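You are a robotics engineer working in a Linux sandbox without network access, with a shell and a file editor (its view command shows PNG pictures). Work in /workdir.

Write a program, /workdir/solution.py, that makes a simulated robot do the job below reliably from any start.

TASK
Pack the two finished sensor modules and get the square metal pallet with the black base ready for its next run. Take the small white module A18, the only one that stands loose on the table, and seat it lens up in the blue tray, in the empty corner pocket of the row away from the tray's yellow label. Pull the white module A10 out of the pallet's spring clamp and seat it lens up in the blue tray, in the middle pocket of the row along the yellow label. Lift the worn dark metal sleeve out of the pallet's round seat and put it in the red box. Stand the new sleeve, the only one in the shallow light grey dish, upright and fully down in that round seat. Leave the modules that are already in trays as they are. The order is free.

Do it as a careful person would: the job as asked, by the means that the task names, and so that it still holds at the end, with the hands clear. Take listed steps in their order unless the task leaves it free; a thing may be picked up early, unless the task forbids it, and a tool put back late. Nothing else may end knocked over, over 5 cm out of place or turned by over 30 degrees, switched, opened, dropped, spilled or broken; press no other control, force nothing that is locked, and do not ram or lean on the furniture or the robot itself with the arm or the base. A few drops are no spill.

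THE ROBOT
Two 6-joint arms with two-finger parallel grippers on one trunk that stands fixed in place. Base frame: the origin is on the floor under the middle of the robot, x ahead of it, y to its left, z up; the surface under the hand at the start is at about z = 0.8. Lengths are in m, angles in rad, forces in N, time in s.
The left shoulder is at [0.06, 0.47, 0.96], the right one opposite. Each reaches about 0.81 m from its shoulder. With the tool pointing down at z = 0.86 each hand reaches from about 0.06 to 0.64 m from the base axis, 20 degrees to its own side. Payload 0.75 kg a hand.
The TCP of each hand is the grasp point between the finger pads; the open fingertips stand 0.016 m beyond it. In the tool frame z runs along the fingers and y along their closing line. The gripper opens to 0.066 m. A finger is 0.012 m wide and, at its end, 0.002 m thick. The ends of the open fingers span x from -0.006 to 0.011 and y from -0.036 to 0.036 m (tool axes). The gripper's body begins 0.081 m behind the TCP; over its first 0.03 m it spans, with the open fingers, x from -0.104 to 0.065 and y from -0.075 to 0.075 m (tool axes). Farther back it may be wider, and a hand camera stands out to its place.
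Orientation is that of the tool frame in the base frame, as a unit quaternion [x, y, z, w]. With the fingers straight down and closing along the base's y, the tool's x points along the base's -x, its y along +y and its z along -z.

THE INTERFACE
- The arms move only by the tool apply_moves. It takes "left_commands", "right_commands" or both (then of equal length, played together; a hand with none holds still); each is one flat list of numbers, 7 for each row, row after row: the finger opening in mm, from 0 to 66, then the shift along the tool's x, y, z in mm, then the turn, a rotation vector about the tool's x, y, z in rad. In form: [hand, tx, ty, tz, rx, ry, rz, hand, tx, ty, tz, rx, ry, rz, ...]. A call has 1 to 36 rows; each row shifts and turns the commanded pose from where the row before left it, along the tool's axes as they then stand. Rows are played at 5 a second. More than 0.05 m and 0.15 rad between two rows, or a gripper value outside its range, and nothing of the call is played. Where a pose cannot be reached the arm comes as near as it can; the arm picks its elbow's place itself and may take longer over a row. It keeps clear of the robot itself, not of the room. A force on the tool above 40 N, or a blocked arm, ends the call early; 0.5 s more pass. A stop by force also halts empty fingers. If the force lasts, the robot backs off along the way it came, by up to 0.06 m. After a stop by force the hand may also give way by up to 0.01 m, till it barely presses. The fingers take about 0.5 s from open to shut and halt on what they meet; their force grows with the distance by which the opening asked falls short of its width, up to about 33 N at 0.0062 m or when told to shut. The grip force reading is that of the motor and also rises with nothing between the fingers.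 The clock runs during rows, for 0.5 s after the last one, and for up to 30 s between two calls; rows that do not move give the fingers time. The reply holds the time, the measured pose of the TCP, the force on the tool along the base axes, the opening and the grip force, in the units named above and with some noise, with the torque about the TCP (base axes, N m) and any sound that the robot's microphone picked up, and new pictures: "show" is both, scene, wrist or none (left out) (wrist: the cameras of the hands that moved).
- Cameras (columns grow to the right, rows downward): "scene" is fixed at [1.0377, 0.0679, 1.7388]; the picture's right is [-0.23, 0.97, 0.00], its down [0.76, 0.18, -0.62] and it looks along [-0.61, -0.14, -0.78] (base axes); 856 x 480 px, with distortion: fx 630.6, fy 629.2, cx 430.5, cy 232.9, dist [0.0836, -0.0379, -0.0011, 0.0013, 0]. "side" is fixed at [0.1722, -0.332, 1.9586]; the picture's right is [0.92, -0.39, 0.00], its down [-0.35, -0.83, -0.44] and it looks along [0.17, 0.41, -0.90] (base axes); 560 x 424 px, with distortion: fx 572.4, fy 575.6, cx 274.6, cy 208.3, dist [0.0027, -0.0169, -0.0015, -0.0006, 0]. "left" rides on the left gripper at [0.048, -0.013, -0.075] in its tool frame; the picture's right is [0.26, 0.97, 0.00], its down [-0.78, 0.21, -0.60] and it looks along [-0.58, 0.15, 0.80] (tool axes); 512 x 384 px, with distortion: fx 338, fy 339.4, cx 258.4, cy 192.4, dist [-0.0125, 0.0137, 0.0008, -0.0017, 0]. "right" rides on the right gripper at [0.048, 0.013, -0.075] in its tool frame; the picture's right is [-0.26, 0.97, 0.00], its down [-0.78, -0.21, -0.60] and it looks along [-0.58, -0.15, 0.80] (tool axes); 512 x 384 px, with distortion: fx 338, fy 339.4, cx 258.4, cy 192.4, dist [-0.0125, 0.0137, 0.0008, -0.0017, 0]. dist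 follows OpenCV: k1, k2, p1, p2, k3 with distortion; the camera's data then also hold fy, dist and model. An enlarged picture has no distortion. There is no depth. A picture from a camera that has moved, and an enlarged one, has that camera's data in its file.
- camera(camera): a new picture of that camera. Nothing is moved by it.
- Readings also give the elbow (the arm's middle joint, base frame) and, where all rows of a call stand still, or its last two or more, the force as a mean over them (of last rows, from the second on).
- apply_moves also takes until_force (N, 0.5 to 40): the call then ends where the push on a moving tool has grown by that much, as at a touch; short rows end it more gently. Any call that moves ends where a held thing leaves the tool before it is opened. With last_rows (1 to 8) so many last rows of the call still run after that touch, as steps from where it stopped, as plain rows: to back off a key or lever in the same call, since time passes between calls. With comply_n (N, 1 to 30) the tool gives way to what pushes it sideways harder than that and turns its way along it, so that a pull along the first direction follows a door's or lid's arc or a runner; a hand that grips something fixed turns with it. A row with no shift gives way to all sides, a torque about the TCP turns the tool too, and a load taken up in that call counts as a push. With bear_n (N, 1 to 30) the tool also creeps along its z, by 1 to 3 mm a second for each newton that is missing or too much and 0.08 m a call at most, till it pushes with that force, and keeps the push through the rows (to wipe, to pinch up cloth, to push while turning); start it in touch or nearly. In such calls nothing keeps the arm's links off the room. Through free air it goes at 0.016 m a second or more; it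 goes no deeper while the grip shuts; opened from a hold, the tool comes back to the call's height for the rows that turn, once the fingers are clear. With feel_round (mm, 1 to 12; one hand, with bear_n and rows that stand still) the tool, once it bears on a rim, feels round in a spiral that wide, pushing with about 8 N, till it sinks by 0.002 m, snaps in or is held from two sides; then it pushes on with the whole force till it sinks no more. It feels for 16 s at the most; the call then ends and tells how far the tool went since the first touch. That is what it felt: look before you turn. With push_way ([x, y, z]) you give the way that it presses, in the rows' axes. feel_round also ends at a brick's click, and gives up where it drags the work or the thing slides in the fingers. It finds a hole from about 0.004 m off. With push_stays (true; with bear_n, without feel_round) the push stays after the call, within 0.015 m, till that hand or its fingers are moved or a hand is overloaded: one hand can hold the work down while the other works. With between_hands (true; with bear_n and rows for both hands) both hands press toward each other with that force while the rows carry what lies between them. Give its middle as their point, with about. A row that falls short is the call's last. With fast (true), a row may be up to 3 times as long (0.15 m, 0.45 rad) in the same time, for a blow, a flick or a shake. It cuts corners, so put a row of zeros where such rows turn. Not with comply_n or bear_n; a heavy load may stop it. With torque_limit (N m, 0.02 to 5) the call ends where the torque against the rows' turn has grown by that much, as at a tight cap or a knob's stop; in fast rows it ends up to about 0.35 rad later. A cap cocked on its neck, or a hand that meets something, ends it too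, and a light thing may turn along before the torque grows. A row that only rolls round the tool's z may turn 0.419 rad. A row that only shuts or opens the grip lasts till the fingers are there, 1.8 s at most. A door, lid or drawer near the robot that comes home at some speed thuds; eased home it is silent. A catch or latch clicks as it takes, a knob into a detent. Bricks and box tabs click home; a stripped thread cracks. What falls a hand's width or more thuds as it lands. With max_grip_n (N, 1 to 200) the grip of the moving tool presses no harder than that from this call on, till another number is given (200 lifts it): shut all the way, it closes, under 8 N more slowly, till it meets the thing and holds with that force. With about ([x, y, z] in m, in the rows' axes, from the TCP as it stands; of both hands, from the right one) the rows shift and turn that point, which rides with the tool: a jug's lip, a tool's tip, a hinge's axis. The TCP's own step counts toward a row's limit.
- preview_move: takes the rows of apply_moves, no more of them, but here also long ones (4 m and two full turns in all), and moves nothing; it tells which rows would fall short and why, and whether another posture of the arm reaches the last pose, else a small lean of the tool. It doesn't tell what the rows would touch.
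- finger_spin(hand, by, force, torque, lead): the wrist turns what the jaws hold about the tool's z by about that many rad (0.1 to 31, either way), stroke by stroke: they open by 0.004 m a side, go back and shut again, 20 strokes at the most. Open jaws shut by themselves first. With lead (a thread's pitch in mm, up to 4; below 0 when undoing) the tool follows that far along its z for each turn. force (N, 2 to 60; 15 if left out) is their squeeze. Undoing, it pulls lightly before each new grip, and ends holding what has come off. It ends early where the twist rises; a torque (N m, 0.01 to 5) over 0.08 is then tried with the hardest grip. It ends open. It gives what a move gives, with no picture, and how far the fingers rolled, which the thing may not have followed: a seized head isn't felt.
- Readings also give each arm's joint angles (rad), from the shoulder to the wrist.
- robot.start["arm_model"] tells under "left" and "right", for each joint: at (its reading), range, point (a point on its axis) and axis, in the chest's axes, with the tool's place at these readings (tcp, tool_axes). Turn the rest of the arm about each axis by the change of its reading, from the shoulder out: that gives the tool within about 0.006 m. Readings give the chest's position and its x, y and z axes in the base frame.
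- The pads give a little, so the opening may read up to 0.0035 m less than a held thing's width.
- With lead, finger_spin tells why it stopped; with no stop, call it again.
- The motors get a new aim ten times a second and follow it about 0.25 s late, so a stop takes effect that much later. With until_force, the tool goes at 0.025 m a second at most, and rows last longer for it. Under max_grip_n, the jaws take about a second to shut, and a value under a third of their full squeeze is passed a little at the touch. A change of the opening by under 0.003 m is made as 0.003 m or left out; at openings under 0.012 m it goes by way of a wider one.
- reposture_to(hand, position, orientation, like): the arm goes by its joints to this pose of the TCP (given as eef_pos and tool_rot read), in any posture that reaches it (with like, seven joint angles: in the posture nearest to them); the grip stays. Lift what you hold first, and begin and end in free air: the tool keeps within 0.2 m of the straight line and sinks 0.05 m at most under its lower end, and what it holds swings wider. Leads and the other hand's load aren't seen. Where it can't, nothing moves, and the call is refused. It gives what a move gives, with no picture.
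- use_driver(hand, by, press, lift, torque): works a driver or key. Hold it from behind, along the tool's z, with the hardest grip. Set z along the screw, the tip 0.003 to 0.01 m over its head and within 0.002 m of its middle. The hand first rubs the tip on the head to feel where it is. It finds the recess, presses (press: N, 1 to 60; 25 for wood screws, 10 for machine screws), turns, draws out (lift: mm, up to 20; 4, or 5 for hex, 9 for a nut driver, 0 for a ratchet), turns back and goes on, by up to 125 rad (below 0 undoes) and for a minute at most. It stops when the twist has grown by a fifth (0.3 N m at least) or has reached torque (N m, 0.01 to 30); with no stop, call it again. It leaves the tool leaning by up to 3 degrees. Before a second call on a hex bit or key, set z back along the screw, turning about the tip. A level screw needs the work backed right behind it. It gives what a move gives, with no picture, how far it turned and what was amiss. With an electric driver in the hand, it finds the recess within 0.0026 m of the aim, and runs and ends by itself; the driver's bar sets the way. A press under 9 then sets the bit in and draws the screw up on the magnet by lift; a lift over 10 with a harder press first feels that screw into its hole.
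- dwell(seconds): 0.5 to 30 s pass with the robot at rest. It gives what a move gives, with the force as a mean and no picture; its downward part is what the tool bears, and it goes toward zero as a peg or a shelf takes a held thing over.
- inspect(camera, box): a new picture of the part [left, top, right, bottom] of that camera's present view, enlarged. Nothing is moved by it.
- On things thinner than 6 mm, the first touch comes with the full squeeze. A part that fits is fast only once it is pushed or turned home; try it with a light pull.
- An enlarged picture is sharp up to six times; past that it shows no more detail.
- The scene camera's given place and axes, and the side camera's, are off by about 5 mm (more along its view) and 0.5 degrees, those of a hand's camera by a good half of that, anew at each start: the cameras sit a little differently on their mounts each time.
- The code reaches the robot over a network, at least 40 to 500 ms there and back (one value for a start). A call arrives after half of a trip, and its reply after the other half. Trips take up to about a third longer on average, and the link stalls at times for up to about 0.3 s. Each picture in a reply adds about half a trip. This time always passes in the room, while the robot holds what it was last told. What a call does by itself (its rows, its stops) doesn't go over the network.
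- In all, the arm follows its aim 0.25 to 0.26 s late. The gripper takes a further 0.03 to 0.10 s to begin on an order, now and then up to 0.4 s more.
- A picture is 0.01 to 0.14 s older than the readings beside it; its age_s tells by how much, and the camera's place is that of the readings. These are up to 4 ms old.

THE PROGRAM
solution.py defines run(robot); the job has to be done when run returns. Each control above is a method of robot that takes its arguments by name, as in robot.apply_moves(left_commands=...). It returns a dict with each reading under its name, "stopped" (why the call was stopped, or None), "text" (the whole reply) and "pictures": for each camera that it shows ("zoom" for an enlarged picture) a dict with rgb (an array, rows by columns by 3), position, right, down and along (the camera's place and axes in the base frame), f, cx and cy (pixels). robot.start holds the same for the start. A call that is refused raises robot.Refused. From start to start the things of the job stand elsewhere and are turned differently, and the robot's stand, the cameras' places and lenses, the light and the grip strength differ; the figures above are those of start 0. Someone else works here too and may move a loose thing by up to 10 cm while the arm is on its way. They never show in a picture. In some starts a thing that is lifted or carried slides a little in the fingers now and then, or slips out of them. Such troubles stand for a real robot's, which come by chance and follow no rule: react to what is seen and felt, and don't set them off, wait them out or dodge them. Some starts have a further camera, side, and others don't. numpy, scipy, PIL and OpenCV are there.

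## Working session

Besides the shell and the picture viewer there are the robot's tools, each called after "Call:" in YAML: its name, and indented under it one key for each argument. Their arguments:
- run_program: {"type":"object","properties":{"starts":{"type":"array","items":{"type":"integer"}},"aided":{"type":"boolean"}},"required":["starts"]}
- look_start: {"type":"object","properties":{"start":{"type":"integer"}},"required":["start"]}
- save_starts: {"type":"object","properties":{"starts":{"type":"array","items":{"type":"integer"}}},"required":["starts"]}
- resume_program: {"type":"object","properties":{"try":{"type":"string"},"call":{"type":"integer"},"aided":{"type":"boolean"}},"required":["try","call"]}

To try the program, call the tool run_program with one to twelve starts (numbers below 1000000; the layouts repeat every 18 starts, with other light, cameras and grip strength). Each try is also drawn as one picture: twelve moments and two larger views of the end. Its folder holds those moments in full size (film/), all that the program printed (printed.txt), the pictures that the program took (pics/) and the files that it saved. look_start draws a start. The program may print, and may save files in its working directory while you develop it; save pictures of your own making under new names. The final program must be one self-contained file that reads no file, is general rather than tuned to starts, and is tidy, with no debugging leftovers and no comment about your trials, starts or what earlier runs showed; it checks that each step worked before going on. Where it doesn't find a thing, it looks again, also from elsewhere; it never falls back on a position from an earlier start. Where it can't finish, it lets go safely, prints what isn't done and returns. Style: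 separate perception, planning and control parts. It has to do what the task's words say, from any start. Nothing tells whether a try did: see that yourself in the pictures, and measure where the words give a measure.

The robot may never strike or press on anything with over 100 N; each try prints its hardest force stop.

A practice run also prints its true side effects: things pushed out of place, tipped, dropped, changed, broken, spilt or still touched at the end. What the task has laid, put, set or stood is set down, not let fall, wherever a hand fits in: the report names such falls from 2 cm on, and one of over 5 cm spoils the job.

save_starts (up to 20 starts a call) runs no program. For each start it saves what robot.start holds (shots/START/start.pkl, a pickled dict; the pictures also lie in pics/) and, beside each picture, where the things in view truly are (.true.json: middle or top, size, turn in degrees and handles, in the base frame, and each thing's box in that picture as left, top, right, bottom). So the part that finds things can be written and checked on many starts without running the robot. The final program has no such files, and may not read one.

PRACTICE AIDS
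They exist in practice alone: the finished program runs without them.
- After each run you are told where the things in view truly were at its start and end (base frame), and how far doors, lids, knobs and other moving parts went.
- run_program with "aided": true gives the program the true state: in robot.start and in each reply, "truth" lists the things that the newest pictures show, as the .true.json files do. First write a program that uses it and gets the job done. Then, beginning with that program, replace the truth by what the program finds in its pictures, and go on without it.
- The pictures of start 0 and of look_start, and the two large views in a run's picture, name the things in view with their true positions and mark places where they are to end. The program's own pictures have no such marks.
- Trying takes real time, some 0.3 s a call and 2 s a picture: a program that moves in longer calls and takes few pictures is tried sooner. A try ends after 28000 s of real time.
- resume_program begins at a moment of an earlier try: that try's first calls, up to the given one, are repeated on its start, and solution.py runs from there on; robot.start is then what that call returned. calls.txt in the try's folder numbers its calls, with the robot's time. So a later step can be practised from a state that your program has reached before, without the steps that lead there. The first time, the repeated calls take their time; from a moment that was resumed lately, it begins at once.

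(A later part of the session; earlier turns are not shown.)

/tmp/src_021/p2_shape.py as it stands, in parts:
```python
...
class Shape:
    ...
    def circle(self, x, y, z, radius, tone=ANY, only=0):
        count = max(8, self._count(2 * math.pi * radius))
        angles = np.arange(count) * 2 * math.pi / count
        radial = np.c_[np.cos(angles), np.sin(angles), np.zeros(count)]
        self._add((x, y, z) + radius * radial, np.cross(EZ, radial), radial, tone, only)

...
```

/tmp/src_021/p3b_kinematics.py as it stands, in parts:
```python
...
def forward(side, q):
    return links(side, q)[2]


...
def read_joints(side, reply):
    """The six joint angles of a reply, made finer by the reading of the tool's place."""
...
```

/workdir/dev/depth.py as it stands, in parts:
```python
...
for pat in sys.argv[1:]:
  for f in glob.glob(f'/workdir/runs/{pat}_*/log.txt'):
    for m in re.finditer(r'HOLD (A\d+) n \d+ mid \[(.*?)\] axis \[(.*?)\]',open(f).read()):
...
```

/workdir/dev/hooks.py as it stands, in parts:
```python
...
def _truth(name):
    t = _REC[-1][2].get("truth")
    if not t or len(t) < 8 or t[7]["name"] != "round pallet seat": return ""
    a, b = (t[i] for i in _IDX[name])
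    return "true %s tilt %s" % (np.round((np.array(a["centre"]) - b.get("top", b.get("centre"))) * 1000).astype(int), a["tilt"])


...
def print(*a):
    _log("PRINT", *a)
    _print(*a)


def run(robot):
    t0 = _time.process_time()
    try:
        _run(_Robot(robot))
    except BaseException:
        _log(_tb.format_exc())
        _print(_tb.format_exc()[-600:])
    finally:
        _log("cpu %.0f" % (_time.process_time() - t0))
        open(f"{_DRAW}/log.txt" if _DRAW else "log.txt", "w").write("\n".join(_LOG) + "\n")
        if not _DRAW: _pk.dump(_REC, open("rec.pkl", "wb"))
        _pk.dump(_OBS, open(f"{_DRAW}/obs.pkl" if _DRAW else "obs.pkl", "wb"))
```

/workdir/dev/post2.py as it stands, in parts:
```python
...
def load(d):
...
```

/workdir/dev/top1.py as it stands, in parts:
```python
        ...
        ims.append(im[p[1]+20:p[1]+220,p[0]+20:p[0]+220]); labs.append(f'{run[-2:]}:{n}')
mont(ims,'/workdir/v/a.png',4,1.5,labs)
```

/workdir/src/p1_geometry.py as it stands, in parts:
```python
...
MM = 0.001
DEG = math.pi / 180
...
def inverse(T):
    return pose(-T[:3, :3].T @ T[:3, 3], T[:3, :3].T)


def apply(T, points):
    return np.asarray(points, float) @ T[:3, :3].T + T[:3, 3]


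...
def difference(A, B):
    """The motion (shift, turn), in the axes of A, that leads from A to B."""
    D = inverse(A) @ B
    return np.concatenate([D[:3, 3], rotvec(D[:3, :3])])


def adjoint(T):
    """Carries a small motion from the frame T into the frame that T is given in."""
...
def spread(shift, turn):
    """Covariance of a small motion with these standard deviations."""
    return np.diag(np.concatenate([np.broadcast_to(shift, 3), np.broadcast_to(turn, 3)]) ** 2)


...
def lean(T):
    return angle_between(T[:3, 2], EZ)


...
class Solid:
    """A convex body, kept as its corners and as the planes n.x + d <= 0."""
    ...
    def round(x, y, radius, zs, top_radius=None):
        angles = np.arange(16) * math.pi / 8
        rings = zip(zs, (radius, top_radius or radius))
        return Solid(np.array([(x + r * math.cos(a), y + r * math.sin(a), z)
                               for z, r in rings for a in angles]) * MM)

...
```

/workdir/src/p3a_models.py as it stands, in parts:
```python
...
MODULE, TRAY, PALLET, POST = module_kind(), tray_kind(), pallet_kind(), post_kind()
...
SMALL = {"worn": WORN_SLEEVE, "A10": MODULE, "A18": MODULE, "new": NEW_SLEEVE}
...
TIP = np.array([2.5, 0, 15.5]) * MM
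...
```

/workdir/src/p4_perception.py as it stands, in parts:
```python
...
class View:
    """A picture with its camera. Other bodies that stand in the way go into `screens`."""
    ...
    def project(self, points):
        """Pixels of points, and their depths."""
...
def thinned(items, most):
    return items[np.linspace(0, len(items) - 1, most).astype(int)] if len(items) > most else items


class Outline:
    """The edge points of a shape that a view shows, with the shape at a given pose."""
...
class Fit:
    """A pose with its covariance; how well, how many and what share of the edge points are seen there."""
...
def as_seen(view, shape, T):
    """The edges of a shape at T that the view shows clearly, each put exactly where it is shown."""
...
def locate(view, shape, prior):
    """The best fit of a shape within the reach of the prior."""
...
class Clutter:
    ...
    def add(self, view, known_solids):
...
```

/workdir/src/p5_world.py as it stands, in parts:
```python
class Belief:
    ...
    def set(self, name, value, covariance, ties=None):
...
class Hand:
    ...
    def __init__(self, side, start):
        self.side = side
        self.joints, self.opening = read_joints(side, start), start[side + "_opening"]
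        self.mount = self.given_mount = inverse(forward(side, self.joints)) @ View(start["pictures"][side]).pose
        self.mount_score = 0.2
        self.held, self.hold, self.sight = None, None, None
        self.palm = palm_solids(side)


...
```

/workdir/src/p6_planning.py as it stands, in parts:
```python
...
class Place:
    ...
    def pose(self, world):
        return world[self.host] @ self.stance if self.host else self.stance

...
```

```bash
cd /workdir && sed -n 215,250p src/p4_perception.py; cat dev/replay.py; ls dev; cat src/p1_geometry.py | sed -n 1,137p
```

```text
        size = np.ptp(np.clip(outline.pixels, 0, view.size), axis=0).max() / 2
        blur = float(np.clip(round(min(doubt / 2, size / 12), 0), 1, 3))
        centre = outline.rows[:, :3].mean(axis=0)
        variances, axes = np.linalg.eigh(C[3:, 3:])
        found = best_shifts(view, shape, T, 3 * doubt, blur, 2)
        for variance, axis in zip(variances[1:], axes.T[1:]):
            step = 2.5 * blur / max(size, 10)
            for angle in np.arange(step, min(2.2 * math.sqrt(variance), 8.5 * step), step):
                for turn in (angle * axis, -angle * axis):
                    about_centre = pose(centre) @ pose(rotation=rot(turn)) @ pose(-centre)
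                    found += best_shifts(view, shape, T @ about_centre, 3 * doubt, blur)
        starts += [start for _, start in sorted(found, key=lambda pair: -pair[0])[:3]]
    belief = np.linalg.inv(C)

    def merit(fit):
        step = difference(T, fit.pose)
        return fit.evidence - 0.002 * step @ belief @ step

    return max((refine(view, shape, prior, start, 2 * blur) for start in starts), key=merit)


def overhead(view, xs, ys, z, cell):
    """The view redrawn as if the camera looked straight down, and which of its pixels are real."""
    eye = view.pose[:3, 3]
    x, y = np.meshgrid(np.arange(*xs, cell), np.arange(*ys, cell), indexing="ij")
    pixels, depth = view.project(np.stack([x, y, np.full_like(x, z)], axis=-1))
    shrink = cell * view.focal[0] / max(np.median(depth), 0.1)
    soft = cv2.GaussianBlur(view.rgb, (0, 0), 0.4 * shrink) if shrink > 1.2 else view.rgb
    picture = {"rgb": cv2.remap(soft, pixels.astype(np.float32), None, cv2.INTER_LINEAR),
               "position": eye, "right": EY, "down": EX, "along": -EZ, "f": (eye[2] - z) / cell,
               "cx": (eye[1] - ys[0]) / cell + 0.5, "cy": (eye[0] - xs[0]) / cell + 0.5}
    real = (view.inside(pixels) & (depth > 0.03)).astype(np.uint8)
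    return View(picture), cv2.erode(real, np.ones((7, 7), np.uint8)).astype(np.float32)


def sweep(view, kind, stance, xs, ys, count):
# python3 dev/replay.py RUN [old]: replays recorded replies through the current (or that run's) code; overlays in /tmp/rp
import sys,os,pickle,glob,shutil,cv2
run_dir='/workdir/runs/'+sys.argv[1]
shutil.rmtree('/tmp/rp',ignore_errors=True); os.makedirs('/tmp/rp'); os.environ['DRAW']='/tmp/rp'
src=open(run_dir+'/solution.py').read() if len(sys.argv)>2 else ''.join(open(f).read() for f in sorted(glob.glob('/workdir/src/p*.py'))+['/workdir/dev/hooks.py'])
open('/tmp/rp/src.py','w').write(src)
G={}; exec(compile(src,'/tmp/rp/src.py','exec'),G)
REC=pickle.load(open(run_dir+'/rec.pkl','rb'))
def fat(rep): return dict(rep,pictures={k:dict(c,rgb=cv2.imdecode(c['rgb'],1)) for k,c in rep['pictures'].items()})
class End(BaseException): pass
class Fake:
    class Refused(Exception): pass
    def __init__(s): s.start=fat(REC[0][2]); s.i=0
    def __getattr__(s,name):
        def call(**kw):
            s.i+=1
            if s.i>=len(REC) or REC[s.i][0]!=name: raise End(f'diverged at {s.i}')
            return fat(REC[s.i][2])
        return call
G['run'](Fake())
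an1.py
ask1.py
ba.py
base.py
cov.py
cov2.py
cov3.py
cov4.py
crop.py
d1.py
d2.py
depth.py
dump.py
e1.py
e2.py
e3.py
e4.py
e5.py
ed.py
faults.py
g1.py
g2.py
g3.py
g4.py
g5.py
hooks.py
kin0.py
lg.sh
lib.py
m1.py
m2.py
m3.py
m4.py
m5.py
m6.py
m7.py
module.pkl
mont.py
ms.py
ms2.py
ms3.py
pic.py
pl1.py
pl2.py
pl3.py
pl4.py
pl5.py
plot.py
post2.py
reach.py
replay.py
res.py
s1.py
s2.py
s3.py
sl.py
sm.sh
t1.py
t2.py
t3.py
t4.py
top1.py
tray.pkl
x1.py
x1a.py
x1b.py
x1c.py
x1d.py
"""Packs two sensor modules into the blue tray and changes the sleeve of the pallet.

Parts: geometry, shapes of the things, perception, planning, control, the job.
Poses are 4x4 matrices. The shapes are written in millimetres, all else in metres.
"""
import contextlib
import functools
import itertools
import math

import cv2
import numpy as np
from scipy.spatial import ConvexHull
from scipy.spatial.transform import Rotation

MM = 0.001
DEG = math.pi / 180
TABLE = 0.8
EX, EY, EZ = np.eye(3)


# ======================================================================== geometry

def unit(v):
    v = np.asarray(v, float)
    return v / (np.linalg.norm(v, axis=-1, keepdims=True) + 1e-12)


def rot(vector):
    return cv2.Rodrigues(np.asarray(vector, float))[0]


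def rotvec(matrix):
    return Rotation.from_matrix(matrix).as_rotvec()


def pose(position=(0, 0, 0), rotation=np.eye(3)):
    T = np.eye(4)
    T[:3, :3], T[:3, 3] = rotation, position
    return T


def standing(x, y, yaw=0.0, z=TABLE):
    return pose((x, y, z), rot(yaw * EZ))


def inverse(T):
    return pose(-T[:3, :3].T @ T[:3, 3], T[:3, :3].T)


def apply(T, points):
    return np.asarray(points, float) @ T[:3, :3].T + T[:3, 3]


def shifted(T, shift):
    return pose(shift) @ T


def twist(step):
    """The small motion (shift, turn) as a pose."""
    return pose(step[:3], rot(step[3:]))


def difference(A, B):
    """The motion (shift, turn), in the axes of A, that leads from A to B."""
    D = inverse(A) @ B
    return np.concatenate([D[:3, 3], rotvec(D[:3, :3])])


def adjoint(T):
    """Carries a small motion from the frame T into the frame that T is given in."""
    R = T[:3, :3]
    A = np.zeros((6, 6))
    A[:3, :3] = A[3:, 3:] = R
    A[:3, 3:] = np.cross(T[:3, 3], R.T).T
    return A


def spread(shift, turn):
    """Covariance of a small motion with these standard deviations."""
    return np.diag(np.concatenate([np.broadcast_to(shift, 3), np.broadcast_to(turn, 3)]) ** 2)


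def yaw_of(T):
    return math.atan2(T[1, 0], T[0, 0])


def angle_between(a, b):
    return math.acos(float(np.clip(unit(a) @ unit(b), -1, 1)))


def lean(T):
    return angle_between(T[:3, 2], EZ)


def levelled(T, z=TABLE):
    return standing(*T[:2, 3], yaw_of(T), z)


class Solid:
    """A convex body, kept as its corners and as the planes n.x + d <= 0."""

    def __init__(self, corners, planes=None):
        self.corners = np.asarray(corners, float)
        if planes is None:
            planes = ConvexHull(self.corners).equations
            planes = planes[np.unique(planes.round(5) + 0.0, axis=0, return_index=True)[1]]
        self.planes = planes

    @staticmethod
    def box(xs, ys, zs):
        return Solid(np.array(list(itertools.product(xs, ys, zs))) * MM)

    @staticmethod
    def round(x, y, radius, zs, top_radius=None):
        angles = np.arange(16) * math.pi / 8
        rings = zip(zs, (radius, top_radius or radius))
        return Solid(np.array([(x + r * math.cos(a), y + r * math.sin(a), z)
                               for z, r in rings for a in angles]) * MM)

    def moved(self, T):
        normals = self.planes[:, :3] @ T[:3, :3].T
        return Solid(apply(T, self.corners), np.c_[normals, self.planes[:, 3] - normals @ T[:3, 3]])

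    def distance(self, points):
        """Distance of points from the body (a lower bound near its edges; below 0 inside)."""
        return (points @ self.planes[:, :3].T + self.planes[:, 3]).max(axis=-1)

    def hides(self, eye, points, grown):
        """Which lines of sight from the eye to the points pass through the body."""
        at_eye = self.planes[:, :3] @ eye + self.planes[:, 3] - grown
        at_points = points @ self.planes[:, :3].T + self.planes[:, 3] - grown
        slope = at_points - at_eye
        crossing = -at_eye / np.where(np.abs(slope) < 1e-12, 1e-12, slope)
        enters = np.where(slope < 0, crossing, 0).max(axis=1)
        leaves = np.where(slope >= 0, crossing, 1).min(axis=1)
        return np.maximum(enters, 0) < np.minimum(leaves, 1)
```

```bash
cd /workdir/dev && cat > held0.py <<'E'
# builds /tmp/held.pkl: sequences of hand pictures while holding
import sys,re,glob,pickle,os
exec(''.join(open(f).read() for f in sorted(glob.glob('/workdir/src/p*.py'))))
IDX={"A18":0,"A10":2,"worn":4,"new":6}
out=[]
for d in sorted(glob.glob('/workdir/runs/0*_start*')):
    if int(d.split('/')[-1][:3])<14 or not os.path.exists(d+'/rec.pkl') or not os.path.exists(d+'/obs.pkl'): continue
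    log=open(d+'/log.txt').read()
    if 'FAULT' in log: continue
    REC=pickle.load(open(d+'/rec.pkl','rb')); OBS=pickle.load(open(d+'/obs.pkl','rb'))
    cur=None
    for l in log.split('\n'):
        m=re.match(r'\[(\d+)\] HOLD (\w+) n \d+ mid \[(.*?)\] axis \[(.*?)\]',l)
        if m:
            n,name=int(m[1]),m[2]
            o=[o for o in OBS if o[0]==n and o[1]==name][-1]
            side=o[2]; rep=REC[n][2]
            cam=o[3]
            planes=[np.c_[p[:,:3]@cam[:3,:3],p[:,3]+p[:,:3]@cam[:3,3]] for p in o[6][:4]]
            mount=inverse(forward(side,read_joints(side,rep)))@View(dict(rep['pictures'][side],rgb=np.zeros((2,2,3)))).pose
            t=rep.get('truth'); t=t[IDX[name]] if t and len(t)>7 and t[7]['name']=='round pallet seat' else None
            cur=dict(run=d.split('/')[-1],name=name,side=side,rel=o[4],planes=planes,mount=mount,pic=rep['pictures'][side],cam=cam,truth=t,n=n,frames=[]); out.append(cur)
            continue
        m=re.match(r'\[(\d+)\]\s+held (\w+) still (\S+) slid (\S+)',l)
        if m and cur and m[2]==cur['name']:
            n=int(m[1]); rep=REC[n][2]
            if cur['side'] not in rep['pictures']: continue
            o=[o for o in OBS if o[0]==n and o[2]==cur['side'] and o[5]>0.3]
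            t=rep.get('truth'); t=t[IDX[cur['name']]] if t and len(t)>7 and t[7]['name']=='round pallet seat' else None
            rd=View(dict(rep['pictures'][cur['side']],rgb=np.zeros((2,2,3)))).pose
            cur['frames'].append(dict(n=n,pic=rep['pictures'][cur['side']],cam=o[-1][3] if o else None,read=rd,truth=t,old=l[l.index('still'):],slid='SLID' in l,opening=rep[cur['side']+'_opening']))
pickle.dump(out,open('/tmp/held.pkl','wb'))
print(len(out),sum(len(c['frames']) for c in out)); print(out[-1]['truth'])
E
python3 held0.py; cat > held1.py <<'E'
import pickle,glob
exec(''.join(open(f).read() for f in sorted(glob.glob('/workdir/src/p*.py'))))
D=pickle.load(open('/tmp/held.pkl','rb'))
for c in D:
    if not c['truth']: continue
    mid=np.array([0,0,0.0116 if c['name'] in('worn','new') else 0.0137])
    z0=apply(c['cam']@c['rel'],mid)[2]-c['truth']['centre'][2]
    row=[]
    for f in c['frames']:
        if f['cam'] is None or not f['truth']: continue
        T=f['cam']@c['rel']
        row.append((f['n'],(f['truth']['centre'][2]-apply(T,mid)[2]+z0)*1000,f['truth']['tilt']-lean(T)/DEG,f['slid']))
    if row and (max(abs(r[2]) for r in row)>3.5):
        print(c['run'],c['name'],' '.join('%d:%.1f/%.0f%s'%(n,z,t,'*'*s) for n,z,t,s in row[:14]))
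E
python3 held1.py
```

```text
312 3088
{'name': 'lens sleeve', 'centre': [0.507, 0.236, 0.816], 'size': [0.015, 0.014, 0.023], 'yaw': -90.0, 'tilt': 0, 'foot_top_z': [0.804, 0.827]}
014_start25 A10 66:-1.5/0 66:-1.5/0 67:-2.3/-0 68:-1.4/-0 69:-1.5/-0 70:-1.4/-0 71:-1.6/-0 72:-2.7/-0 73:-1.9/-0 74:-2.1/-0 75:-2.4/-0 76:-1.5/-0 77:-1.5/-0 78:-2.4/1
015_start29 A18 66:-7.6/-13* 66:-7.6/-13 67:-7.1/-19 68:-7.3/-20 69:-7.3/-20
015_start29 new 104:-0.8/0 104:-0.8/0 105:-0.8/-0 106:-0.7/-0 107:-0.5/-1 108:0.0/-1 109:0.2/-2 110:2.8/-4* 111:6.8/-11* 113:6.7/-11* 113:6.7/-11 114:11.4/-15* 115:11.3/-15 116:12.0/-18*
015_start32 A10 43:0.7/-0 43:0.7/-0 44:-1.0/4* 45:-0.1/-2 46:-0.8/-2 47:-0.1/-3
016_start29 A10 43:-0.3/2 43:-0.3/2 44:-0.2/2 45:0.5/2 46:0.1/1 47:0.7/1 48:0.2/1 49:0.8/3 50:0.7/4* 51:0.6/-3 52:0.8/-3 53:0.9/-3
016_start47 new 109:-0.6/-0* 109:-0.6/-0 110:0.1/0 111:0.2/0 112:-0.0/0 113:-0.4/0 114:0.4/0 115:0.5/-0 116:0.5/4 117:0.4/3 118:0.0/3 119:0.7/3 120:0.3/3 121:0.9/5
016_start50 worn 25:3.2/-4 25:3.2/-4 26:3.6/-4 27:2.4/-3 28:2.7/-4 29:3.1/-3
017_start43 new 151:-0.7/1 152:-0.0/0 153:-0.1/-0 154:-0.5/0 155:-0.7/0 156:0.4/-0* 157:0.3/-0 158:0.2/-0 159:0.6/0 160:0.7/5 161:0.6/4 162:0.1/5 163:-0.0/5 164:0.7/5
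017_start56 A18 65:-5.8/1* 66:-5.4/-1 67:-4.9/-1 68:-4.9/-2 69:-5.7/-1 70:-4.9/-1 71:-4.9/-1 72:-5.3/1 73:-6.2/5*
017_start57 new 94:-0.2/-0 95:0.2/0 96:-0.2/0 97:0.8/-1 98:0.3/-0 99:0.6/-2 100:0.3/-2 101:0.9/-1 102:1.4/1 103:1.8/-0* 104:1.9/-5 105:1.8/-4
017_start60 new 126:0.9/-0 127:1.2/0 128:0.7/0 129:0.8/0 130:1.2/1 131:1.8/2 132:2.4/1* 133:2.4/-3 134:1.8/-3 135:1.4/-3 136:2.2/-4 137:1.4/-4 138:1.4/-3 139:2.0/-4
017_start62 worn 22:3.0/-4 23:2.9/-4 24:2.2/-3 25:2.6/-3
021_start79 A18 434:7.9/-7 435:6.8/-6 436:7.0/-6 437:7.3/-5 438:6.6/-4 439:7.0/-4 440:6.7/-5 441:7.1/-4 442:6.5/-4 443:6.3/-4
021_start83 A10 44:0.5/1 45:0.5/1 46:0.2/1 47:0.8/1 48:0.2/1 49:0.6/1 50:1.0/1 51:1.0/2 52:1.1/6* 53:1.1/-6 54:1.7/-6 55:0.9/-6 56:1.7/-6
021_start83 new 94:-0.6/-1* 95:0.0/1 96:-0.7/0 97:0.2/0 98:-0.3/1 99:-0.6/1 100:-0.5/-0 101:-0.0/-0 102:-0.2/2 103:0.4/6 104:0.4/6 105:0.7/6 106:0.4/6 107:1.0/9*
022_start44 A18 81:-7.5/4* 82:-7.6/1 83:-7.8/1 84:-7.2/1 85:-7.5/1 86:-7.3/1
023_start89 new 79:-0.0/-0 80:0.5/0* 81:0.5/-0 82:-0.2/-0 83:-0.6/-0 84:0.0/-0 85:-0.4/0 86:-0.3/-0 87:0.3/-1 88:-0.1/-0 89:-0.4/-0 90:0.1/4 91:0.0/4 92:0.9/3
023_start90 A18 72:1.3/4 73:1.2/4 74:0.8/3 75:1.3/4 76:1.0/4
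023_start91 worn 23:0.3/-4* 24:-0.6/-4 25:-0.2/-3* 26:-1.3/-4 27:-0.7/-4 28:-0.8/-4 31:-3.6/-8* 32:-3.7/-8 33:-3.7/-8 34:-3.6/-7 35:-3.7/-8 36:-3.5/-8 37:-2.4/-3 38:-2.3/-3
```

```bash
cd /workdir/dev && cat > held2.py <<'E'
import pickle,glob,sys
exec(''.join(open(f).read() for f in sorted(glob.glob('/workdir/src/p*.py'))))
D=pickle.load(open('/tmp/held.pkl','rb'))
def view(pic,c):
    v=View(dict(pic,rgb=cv2.imdecode(pic['rgb'],1))); v.pose=np.eye(4); v.screens=[Solid(np.zeros((1,3)),p) for p in c['planes']]; return v
rows=[]
for key in sys.argv[1:]:
    run,name=key.split(':')
    c=[c for c in D if c['run']==run and c['name']==name][-1 if name!='worn' else 0]
    v0=view(c['pic'],c); kind=SMALL[name]
    sight=as_seen(v0,kind.shape,c['rel'])
    px=v0.project(apply(c['rel'],kind.middle))[0].astype(int); r=48 if kind is not MODULE else 80
    ims=[]
    for f in [c]+list(thinned(np.array(c['frames']),6)):
        v=view(f['pic'],c); k=220/(2*r)
        im=cv2.resize(v.rgb[px[1]-r:px[1]+r,px[0]-r:px[0]+r,::-1],(220,220),interpolation=cv2.INTER_CUBIC)
        im=np.clip(im*1.5,0,255).astype(np.uint8)
        for p in Outline(v,sight,c['rel']).pixels: cv2.circle(im,tuple(np.round(((p-px+r+.5)*k-.5)*8).astype(int)),6,(0,255,0),-1,cv2.LINE_AA,3)
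        cv2.putText(im,str(f['n']),(2,14),0,0.5,(0,255,255)); ims.append(im)
    ims+=[np.zeros_like(ims[0])]*(7-len(ims)); rows.append(np.hstack(ims))
cv2.imwrite('/workdir/v/a.png',np.vstack(rows))
E
python3 held2.py 023_start91:worn 023_start93:worn 023_start96:worn 023_start89:new 023_start93:new
```

```text
(no output)
```

View /workdir/v/a.png

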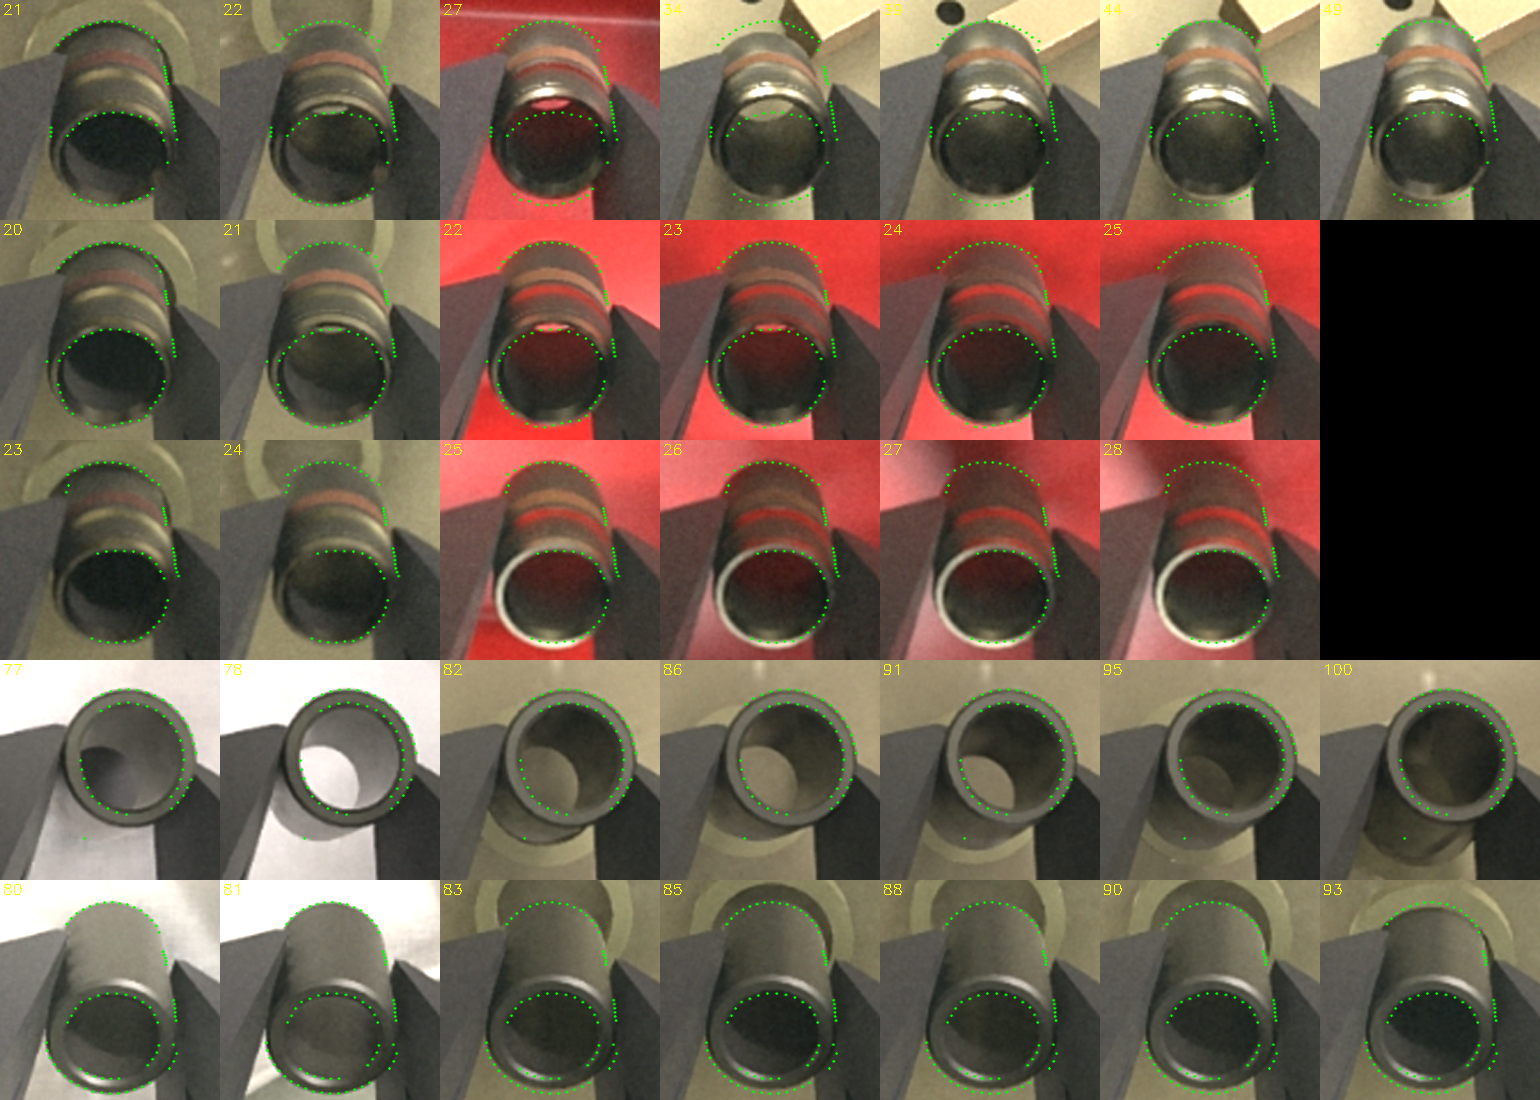

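```bash
cd /workdir/dev && cat > held3.py <<'E'
import pickle,glob,sys
exec(''.join(open(f).read() for f in sorted(glob.glob('/workdir/src/p*.py'))))
D=pickle.load(open('/tmp/held.pkl','rb'))
def view(pic,c):
    v=View(dict(pic,rgb=cv2.imdecode(pic['rgb'],1))); v.pose=np.eye(4); v.screens=[Solid(np.zeros((1,3)),p) for p in c['planes']]; return v
def V0(v,sight,rel,mount,down,kind,touch):
    hold=mount@rel; A=adjoint(inverse(hold)@pose(TIP)); margin=0.12 if touch else 0.035
    def fit(s,t): return locate(v,sight,Fit(rel,A@spread(np.multiply(s,MM),np.multiply(t,DEG))@A.T))
    still,slid=fit(.15,.3),fit((3,.3,3),(1,8,1))
    if max(still.evidence,slid.evidence)<.3: slid=fit((6,.5,6),(3,20,3))
    return slid.pose if slid.evidence>max(still.evidence+margin,.3) else rel
def mk(sw_s,sw_m,across,sw_t,m0=0.035,wide=True):
  def V(v,sight,rel,mount,down,kind,touch):
    hold=mount@rel; A=adjoint(inverse(hold)@pose(TIP)); margin=0.12 if touch else m0
    g=np.r_[mount[:3,:3]@down*(1,0,1),0,0,0]
    sw=sw_m if kind is MODULE else sw_t if touch else sw_s
    def fit(C): return locate(v,sight,Fit(rel,A@C@A.T))
    C=spread(np.multiply((across,.3,across),MM),np.multiply((1,sw,1),DEG))+np.outer(g,g)*(3*MM)**2
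    still,slid=fit(spread(.15*MM,.3*DEG)),fit(C)
    if wide and kind is MODULE and max(still.evidence,slid.evidence)<.3: slid=fit(5*C)
    return slid.pose if slid.evidence>max(still.evidence+margin,.3) else rel
  return V
VS={'none':lambda v,s,rel,*a:rel,'V0':V0,'a':mk(1.5,8,.7,4),'b':mk(1,5,.4,3),'c':mk(2.5,6,1,5)}
res={k:[] for k in VS}
for c in D[int(sys.argv[1])::2]:
    if not c['truth']: continue
    kind=SMALL[c['name']]; sight=as_seen(view(c['pic'],c),kind.shape,c['rel'])
    mid=np.array([0,0,0.0116 if kind is not MODULE else 0.0137]); z0=apply(c['cam']@c['rel'],mid)[2]-c['truth']['centre'][2]
    rels={k:c['rel'] for k in VS}; seen=set()
    fr=[f for f in c['frames'] if f['n'] not in seen and not seen.add(f['n'])][:14]
    zend=fr[-1]['truth']['centre'][2] if fr[-1]['truth'] else 0
    for i,f in enumerate(fr):
        v=view(f['pic'],c); down=-f['read'][2,:3]
        touch=i>2 and f['truth'] and f['truth']['centre'][2]<zend+0.011
        for k,V in VS.items():
            rels[k]=V(v,sight,rels[k],c['mount'],down,kind,touch)
            if f['cam'] is not None and f['truth']:
                T=f['cam']@rels[k]
                res[k].append((c['run'],c['name'],f['n'],(f['truth']['centre'][2]-apply(T,mid)[2]+z0)*1000,f['truth']['tilt']-lean(T)/DEG,np.linalg.norm(difference(c['rel'],rels[k])[3:])/DEG,bool(touch)))
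pickle.dump(res,open(f'/tmp/held_res{sys.argv[1]}.pkl','wb'))
E
cat > held4.py <<'E'
import pickle,numpy as np,sys
R=[pickle.load(open(f'/tmp/held_res{i}.pkl','rb')) for i in (0,1)]
for k in R[0]:
    rows=R[0][k]+R[1][k]
    for g in (('worn',),('new',),('A10','A18')):
        a=np.array([r[3:] for r in rows if r[1] in g],float)
        print(k,g,len(a),'z',np.round(np.percentile(abs(a[:,0]),[50,90,97,99.5]),1),'tilt',np.round(np.percentile(abs(a[:,1]),[50,90,97,99.5]),1),'turned',np.round(np.percentile(a[:,2],[90,97,99.5,100]),1))
E
(python3 held3.py 0 & python3 held3.py 1; wait); python3 held4.py
```

```text
Still running in the background as job /tmp/bash_jobs.1000/5cb158d7627d (pid 10488).Traceback (most recent call last):
  File "/workdir/dev/held3.py", line 31, in <module>
    zend=fr[-1]['truth']['centre'][2] if fr[-1]['truth'] else 0
                                         ~~^^^^
IndexError: list index out of range
```

```bash
kill -- -$(cat /tmp/bash_jobs.1000/5cb158d7627d/pid); cd /workdir/dev && sed -i "s/if not c\['truth'\]: continue/if not c['truth'] or not c['frames'] or c['name'] in sys.argv[2:]: continue/" held3.py && export OMP_NUM_THREADS=1 OPENBLAS_NUM_THREADS=1 && time (python3 held3.py 0 A10 A18 & python3 held3.py 1 A10 A18; wait); sed -i "s/        a=np.array(\[r\[3:\] for r in rows if r\[1\] in g\],float)/&\n        if not len(a): continue/" held4.py; python3 held4.py
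```

```text
none ('worn',) 301 z [1.7 3.  3.6 3.9] tilt [0.7 2.5 3.9 7.9] turned [0. 0. 0. 0.]
none ('new',) 523 z [ 0.5  1.4  1.8 11.4] tilt [ 0.4  1.2  4.2 14.9] turned [0. 0. 0. 0.]
V0 ('worn',) 301 z [1.7 2.9 3.6 3.9] tilt [0.7 1.8 2.9 5.5] turned [ 2.6  9.1 13.  13. ]
V0 ('new',) 523 z [0.6 1.5 2.  2.2] tilt [0.7 2.4 7.2 8.4] turned [ 4.4  8.7 19.  24.8]
a ('worn',) 301 z [1.7 2.9 3.3 3.9] tilt [0.7 1.8 2.9 4.2] turned [1.8 3.1 7.8 7.8]
a ('new',) 523 z [0.6 1.3 1.6 2. ] tilt [0.4 1.2 2.8 5.7] turned [ 1.   3.1 12.7 18.3]
b ('worn',) 301 z [1.8 2.9 3.4 3.9] tilt [0.7 2.  2.7 5.1] turned [1.1 1.4 7.4 7.4]
b ('new',) 523 z [0.6 1.3 1.6 1.9] tilt [0.4 1.2 3.7 5.7] turned [ 0.5  1.3 13.8 19.6]
c ('worn',) 301 z [1.7 2.8 3.3 3.7] tilt [0.7 1.8 3.4 5.9] turned [ 2.3  3.2 13.4 13.4]
c ('new',) 523 z [0.6 1.4 1.6 2.1] tilt [0.5 1.5 2.8 5.7] turned [ 1.6  3.5 13.1 18.8]
real	2m3.057s
user	3m50.606s
sys	0m4.816s
```

```bash
cd /workdir/dev && sed -i "s/^VS=.*/VS={'V0':V0,'a':mk(1.5,8,.7,4),'b':mk(1.5,5,1.0,4)}/; s/\]\[:14\]/][:9]/" held3.py && export OMP_NUM_THREADS=1 OPENBLAS_NUM_THREADS=1 && time (timeout 560 python3 held3.py 0 worn new & timeout 560 python3 held3.py 1 worn new; wait); python3 held4.py
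```

```text
V0 ('A10', 'A18') 917 z [0.6 1.5 2.2 2.9] tilt [0.5 0.9 1.8 3.5] turned [ 1.4  2.2  3.3 20.9]
a ('A10', 'A18') 917 z [0.6 1.5 2.2 2.9] tilt [0.5 0.9 1.8 3.5] turned [ 1.5  2.2  3.5 21. ]
b ('A10', 'A18') 917 z [0.6 1.5 2.2 2.9] tilt [0.5 0.9 1.8 3.5] turned [ 1.4  2.2  3.3 20.9]
real	6m40.312s
user	11m18.667s
sys	0m8.889s
```

```bash
cd /workdir && python3 - <<'E'
import re,glob,numpy as np
# upward misses of free glides in steer
for f in sorted(glob.glob('runs/02[1-3]_*/log.txt')+glob.glob('runs/017_*/log.txt')):
    L=open(f).read().split('\n')
    ups={}
    for l in L:
        m=re.match(r'\[(\d+)\]\s+bend .* mm \[(.*?)\]',l)
        if m: ups[int(m[1])]=float(m[2].split()[2])
    for l in L:
        m=re.match(r'\[(\d+)\] STEER (\d+)',l)
        m2=re.match(r'\[(\d+)\] PRINT .*settle',l)
        if m or m2:
            n=int((m or m2)[1]); k=int(m[2]) if m else 7
            z=[ups.get(i,0) for i in range(n-k+1,n+1)]
            if max(z)>3.5: print(f.split('/')[1],n,z,'FAIL' if m2 else '')
E
```

```text
017_start43 75 [3.9, -3.0, 0.9] 
017_start43 143 [3.6, 1.4] 
017_start43 148 [5.7, 0.4] 
017_start55 50 [0.9, 5.2, -1.8] 
017_start61 70 [5.8, 4.9, 1.5, -1.0] 
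017_start61 76 [-2.5, 5.2, 1.0] 
021_start76 89 [4.1, -0.3] 
021_start77 116 [4.3, -0.8] 
021_start79 74 [3.6, 3.5, 3.4, 3.4, 3.4, 3.2] 
021_start79 87 [3.7, 3.7, 3.6, 3.5, 3.5, 3.4, 3.3] 
021_start79 119 [3.8, 3.5, 3.5, 3.3, 3.3, 3.3] 
021_start79 189 [4.4, 4.3, 4.0, 4.1, 4.1, 4.1, 4.0] FAIL
021_start79 202 [3.9, 3.9, 3.8, 3.8, 3.8, 3.7, 3.9] FAIL
021_start79 216 [4.2, 4.1, 3.8, 4.1, 4.1, 4.1, 3.9] 
021_start79 232 [3.8, 3.8, 3.9, 3.9, 3.8, 4.0, 3.8] 
021_start79 242 [3.9, 3.8, 3.9, 3.8, 3.8, 3.8, 3.8] 
021_start79 252 [3.6, 3.6, 3.6, 3.5, 3.5, 3.2, 3.2] FAIL
021_start79 272 [4.0, 4.1, 4.0, 4.2, 4.0, 4.0, 3.9] 
021_start79 282 [4.0, 3.9, 3.8, 3.8, 4.1, 4.0, 3.8] FAIL
021_start79 298 [4.2, 4.2, 4.1, 4.1, 4.1, 4.0, 4.2] FAIL
021_start79 310 [4.0, 3.8, 3.7, 3.5, 3.7, 3.7, 3.5] 
021_start79 350 [5.4, -6.1, -5.0, -3.5] 
021_start79 390 [3.8, 3.8, 3.8, 3.8, 3.8, 3.8] 
021_start79 400 [3.7, 3.8, 3.8, 3.7, 3.8, 3.7, 3.7] 
021_start79 422 [3.6, 3.6, 3.5, 3.6, 3.6, 3.5, 3.4] 
021_start80 79 [4.9, 2.6, 3.0, 2.5] 
021_start80 90 [2.4, 3.2, 3.5, 3.6, 3.4, 3.3] 
021_start80 176 [8.1, 6.0, 6.0, 4.1, 1.3] 
022_start79 122 [4.4, -7.0, 2.1, -0.0] 
022_start81 40 [3.8, -2.4, -0.7] 
022_start81 96 [4.2, -1.5] 
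023_start85 41 [7.0, 4.4, 2.9, 1.6] 
023_start86 24 [4.5, 1.8, -0.3] 
023_start86 46 [6.5, 2.1, -0.7] 
023_start86 50 [7.5, 6.0, 2.7, 0.4] 
023_start87 91 [3.1, -1.4, 3.7, -3.5, -1.5] 
023_start90 84 [3.7, -0.4] 
023_start91 72 [4.0, 1.3] 
023_start91 97 [-2.3, -2.4, -4.1, 5.5, -1.6] 
023_start94 45 [4.3, 1.7] 
```

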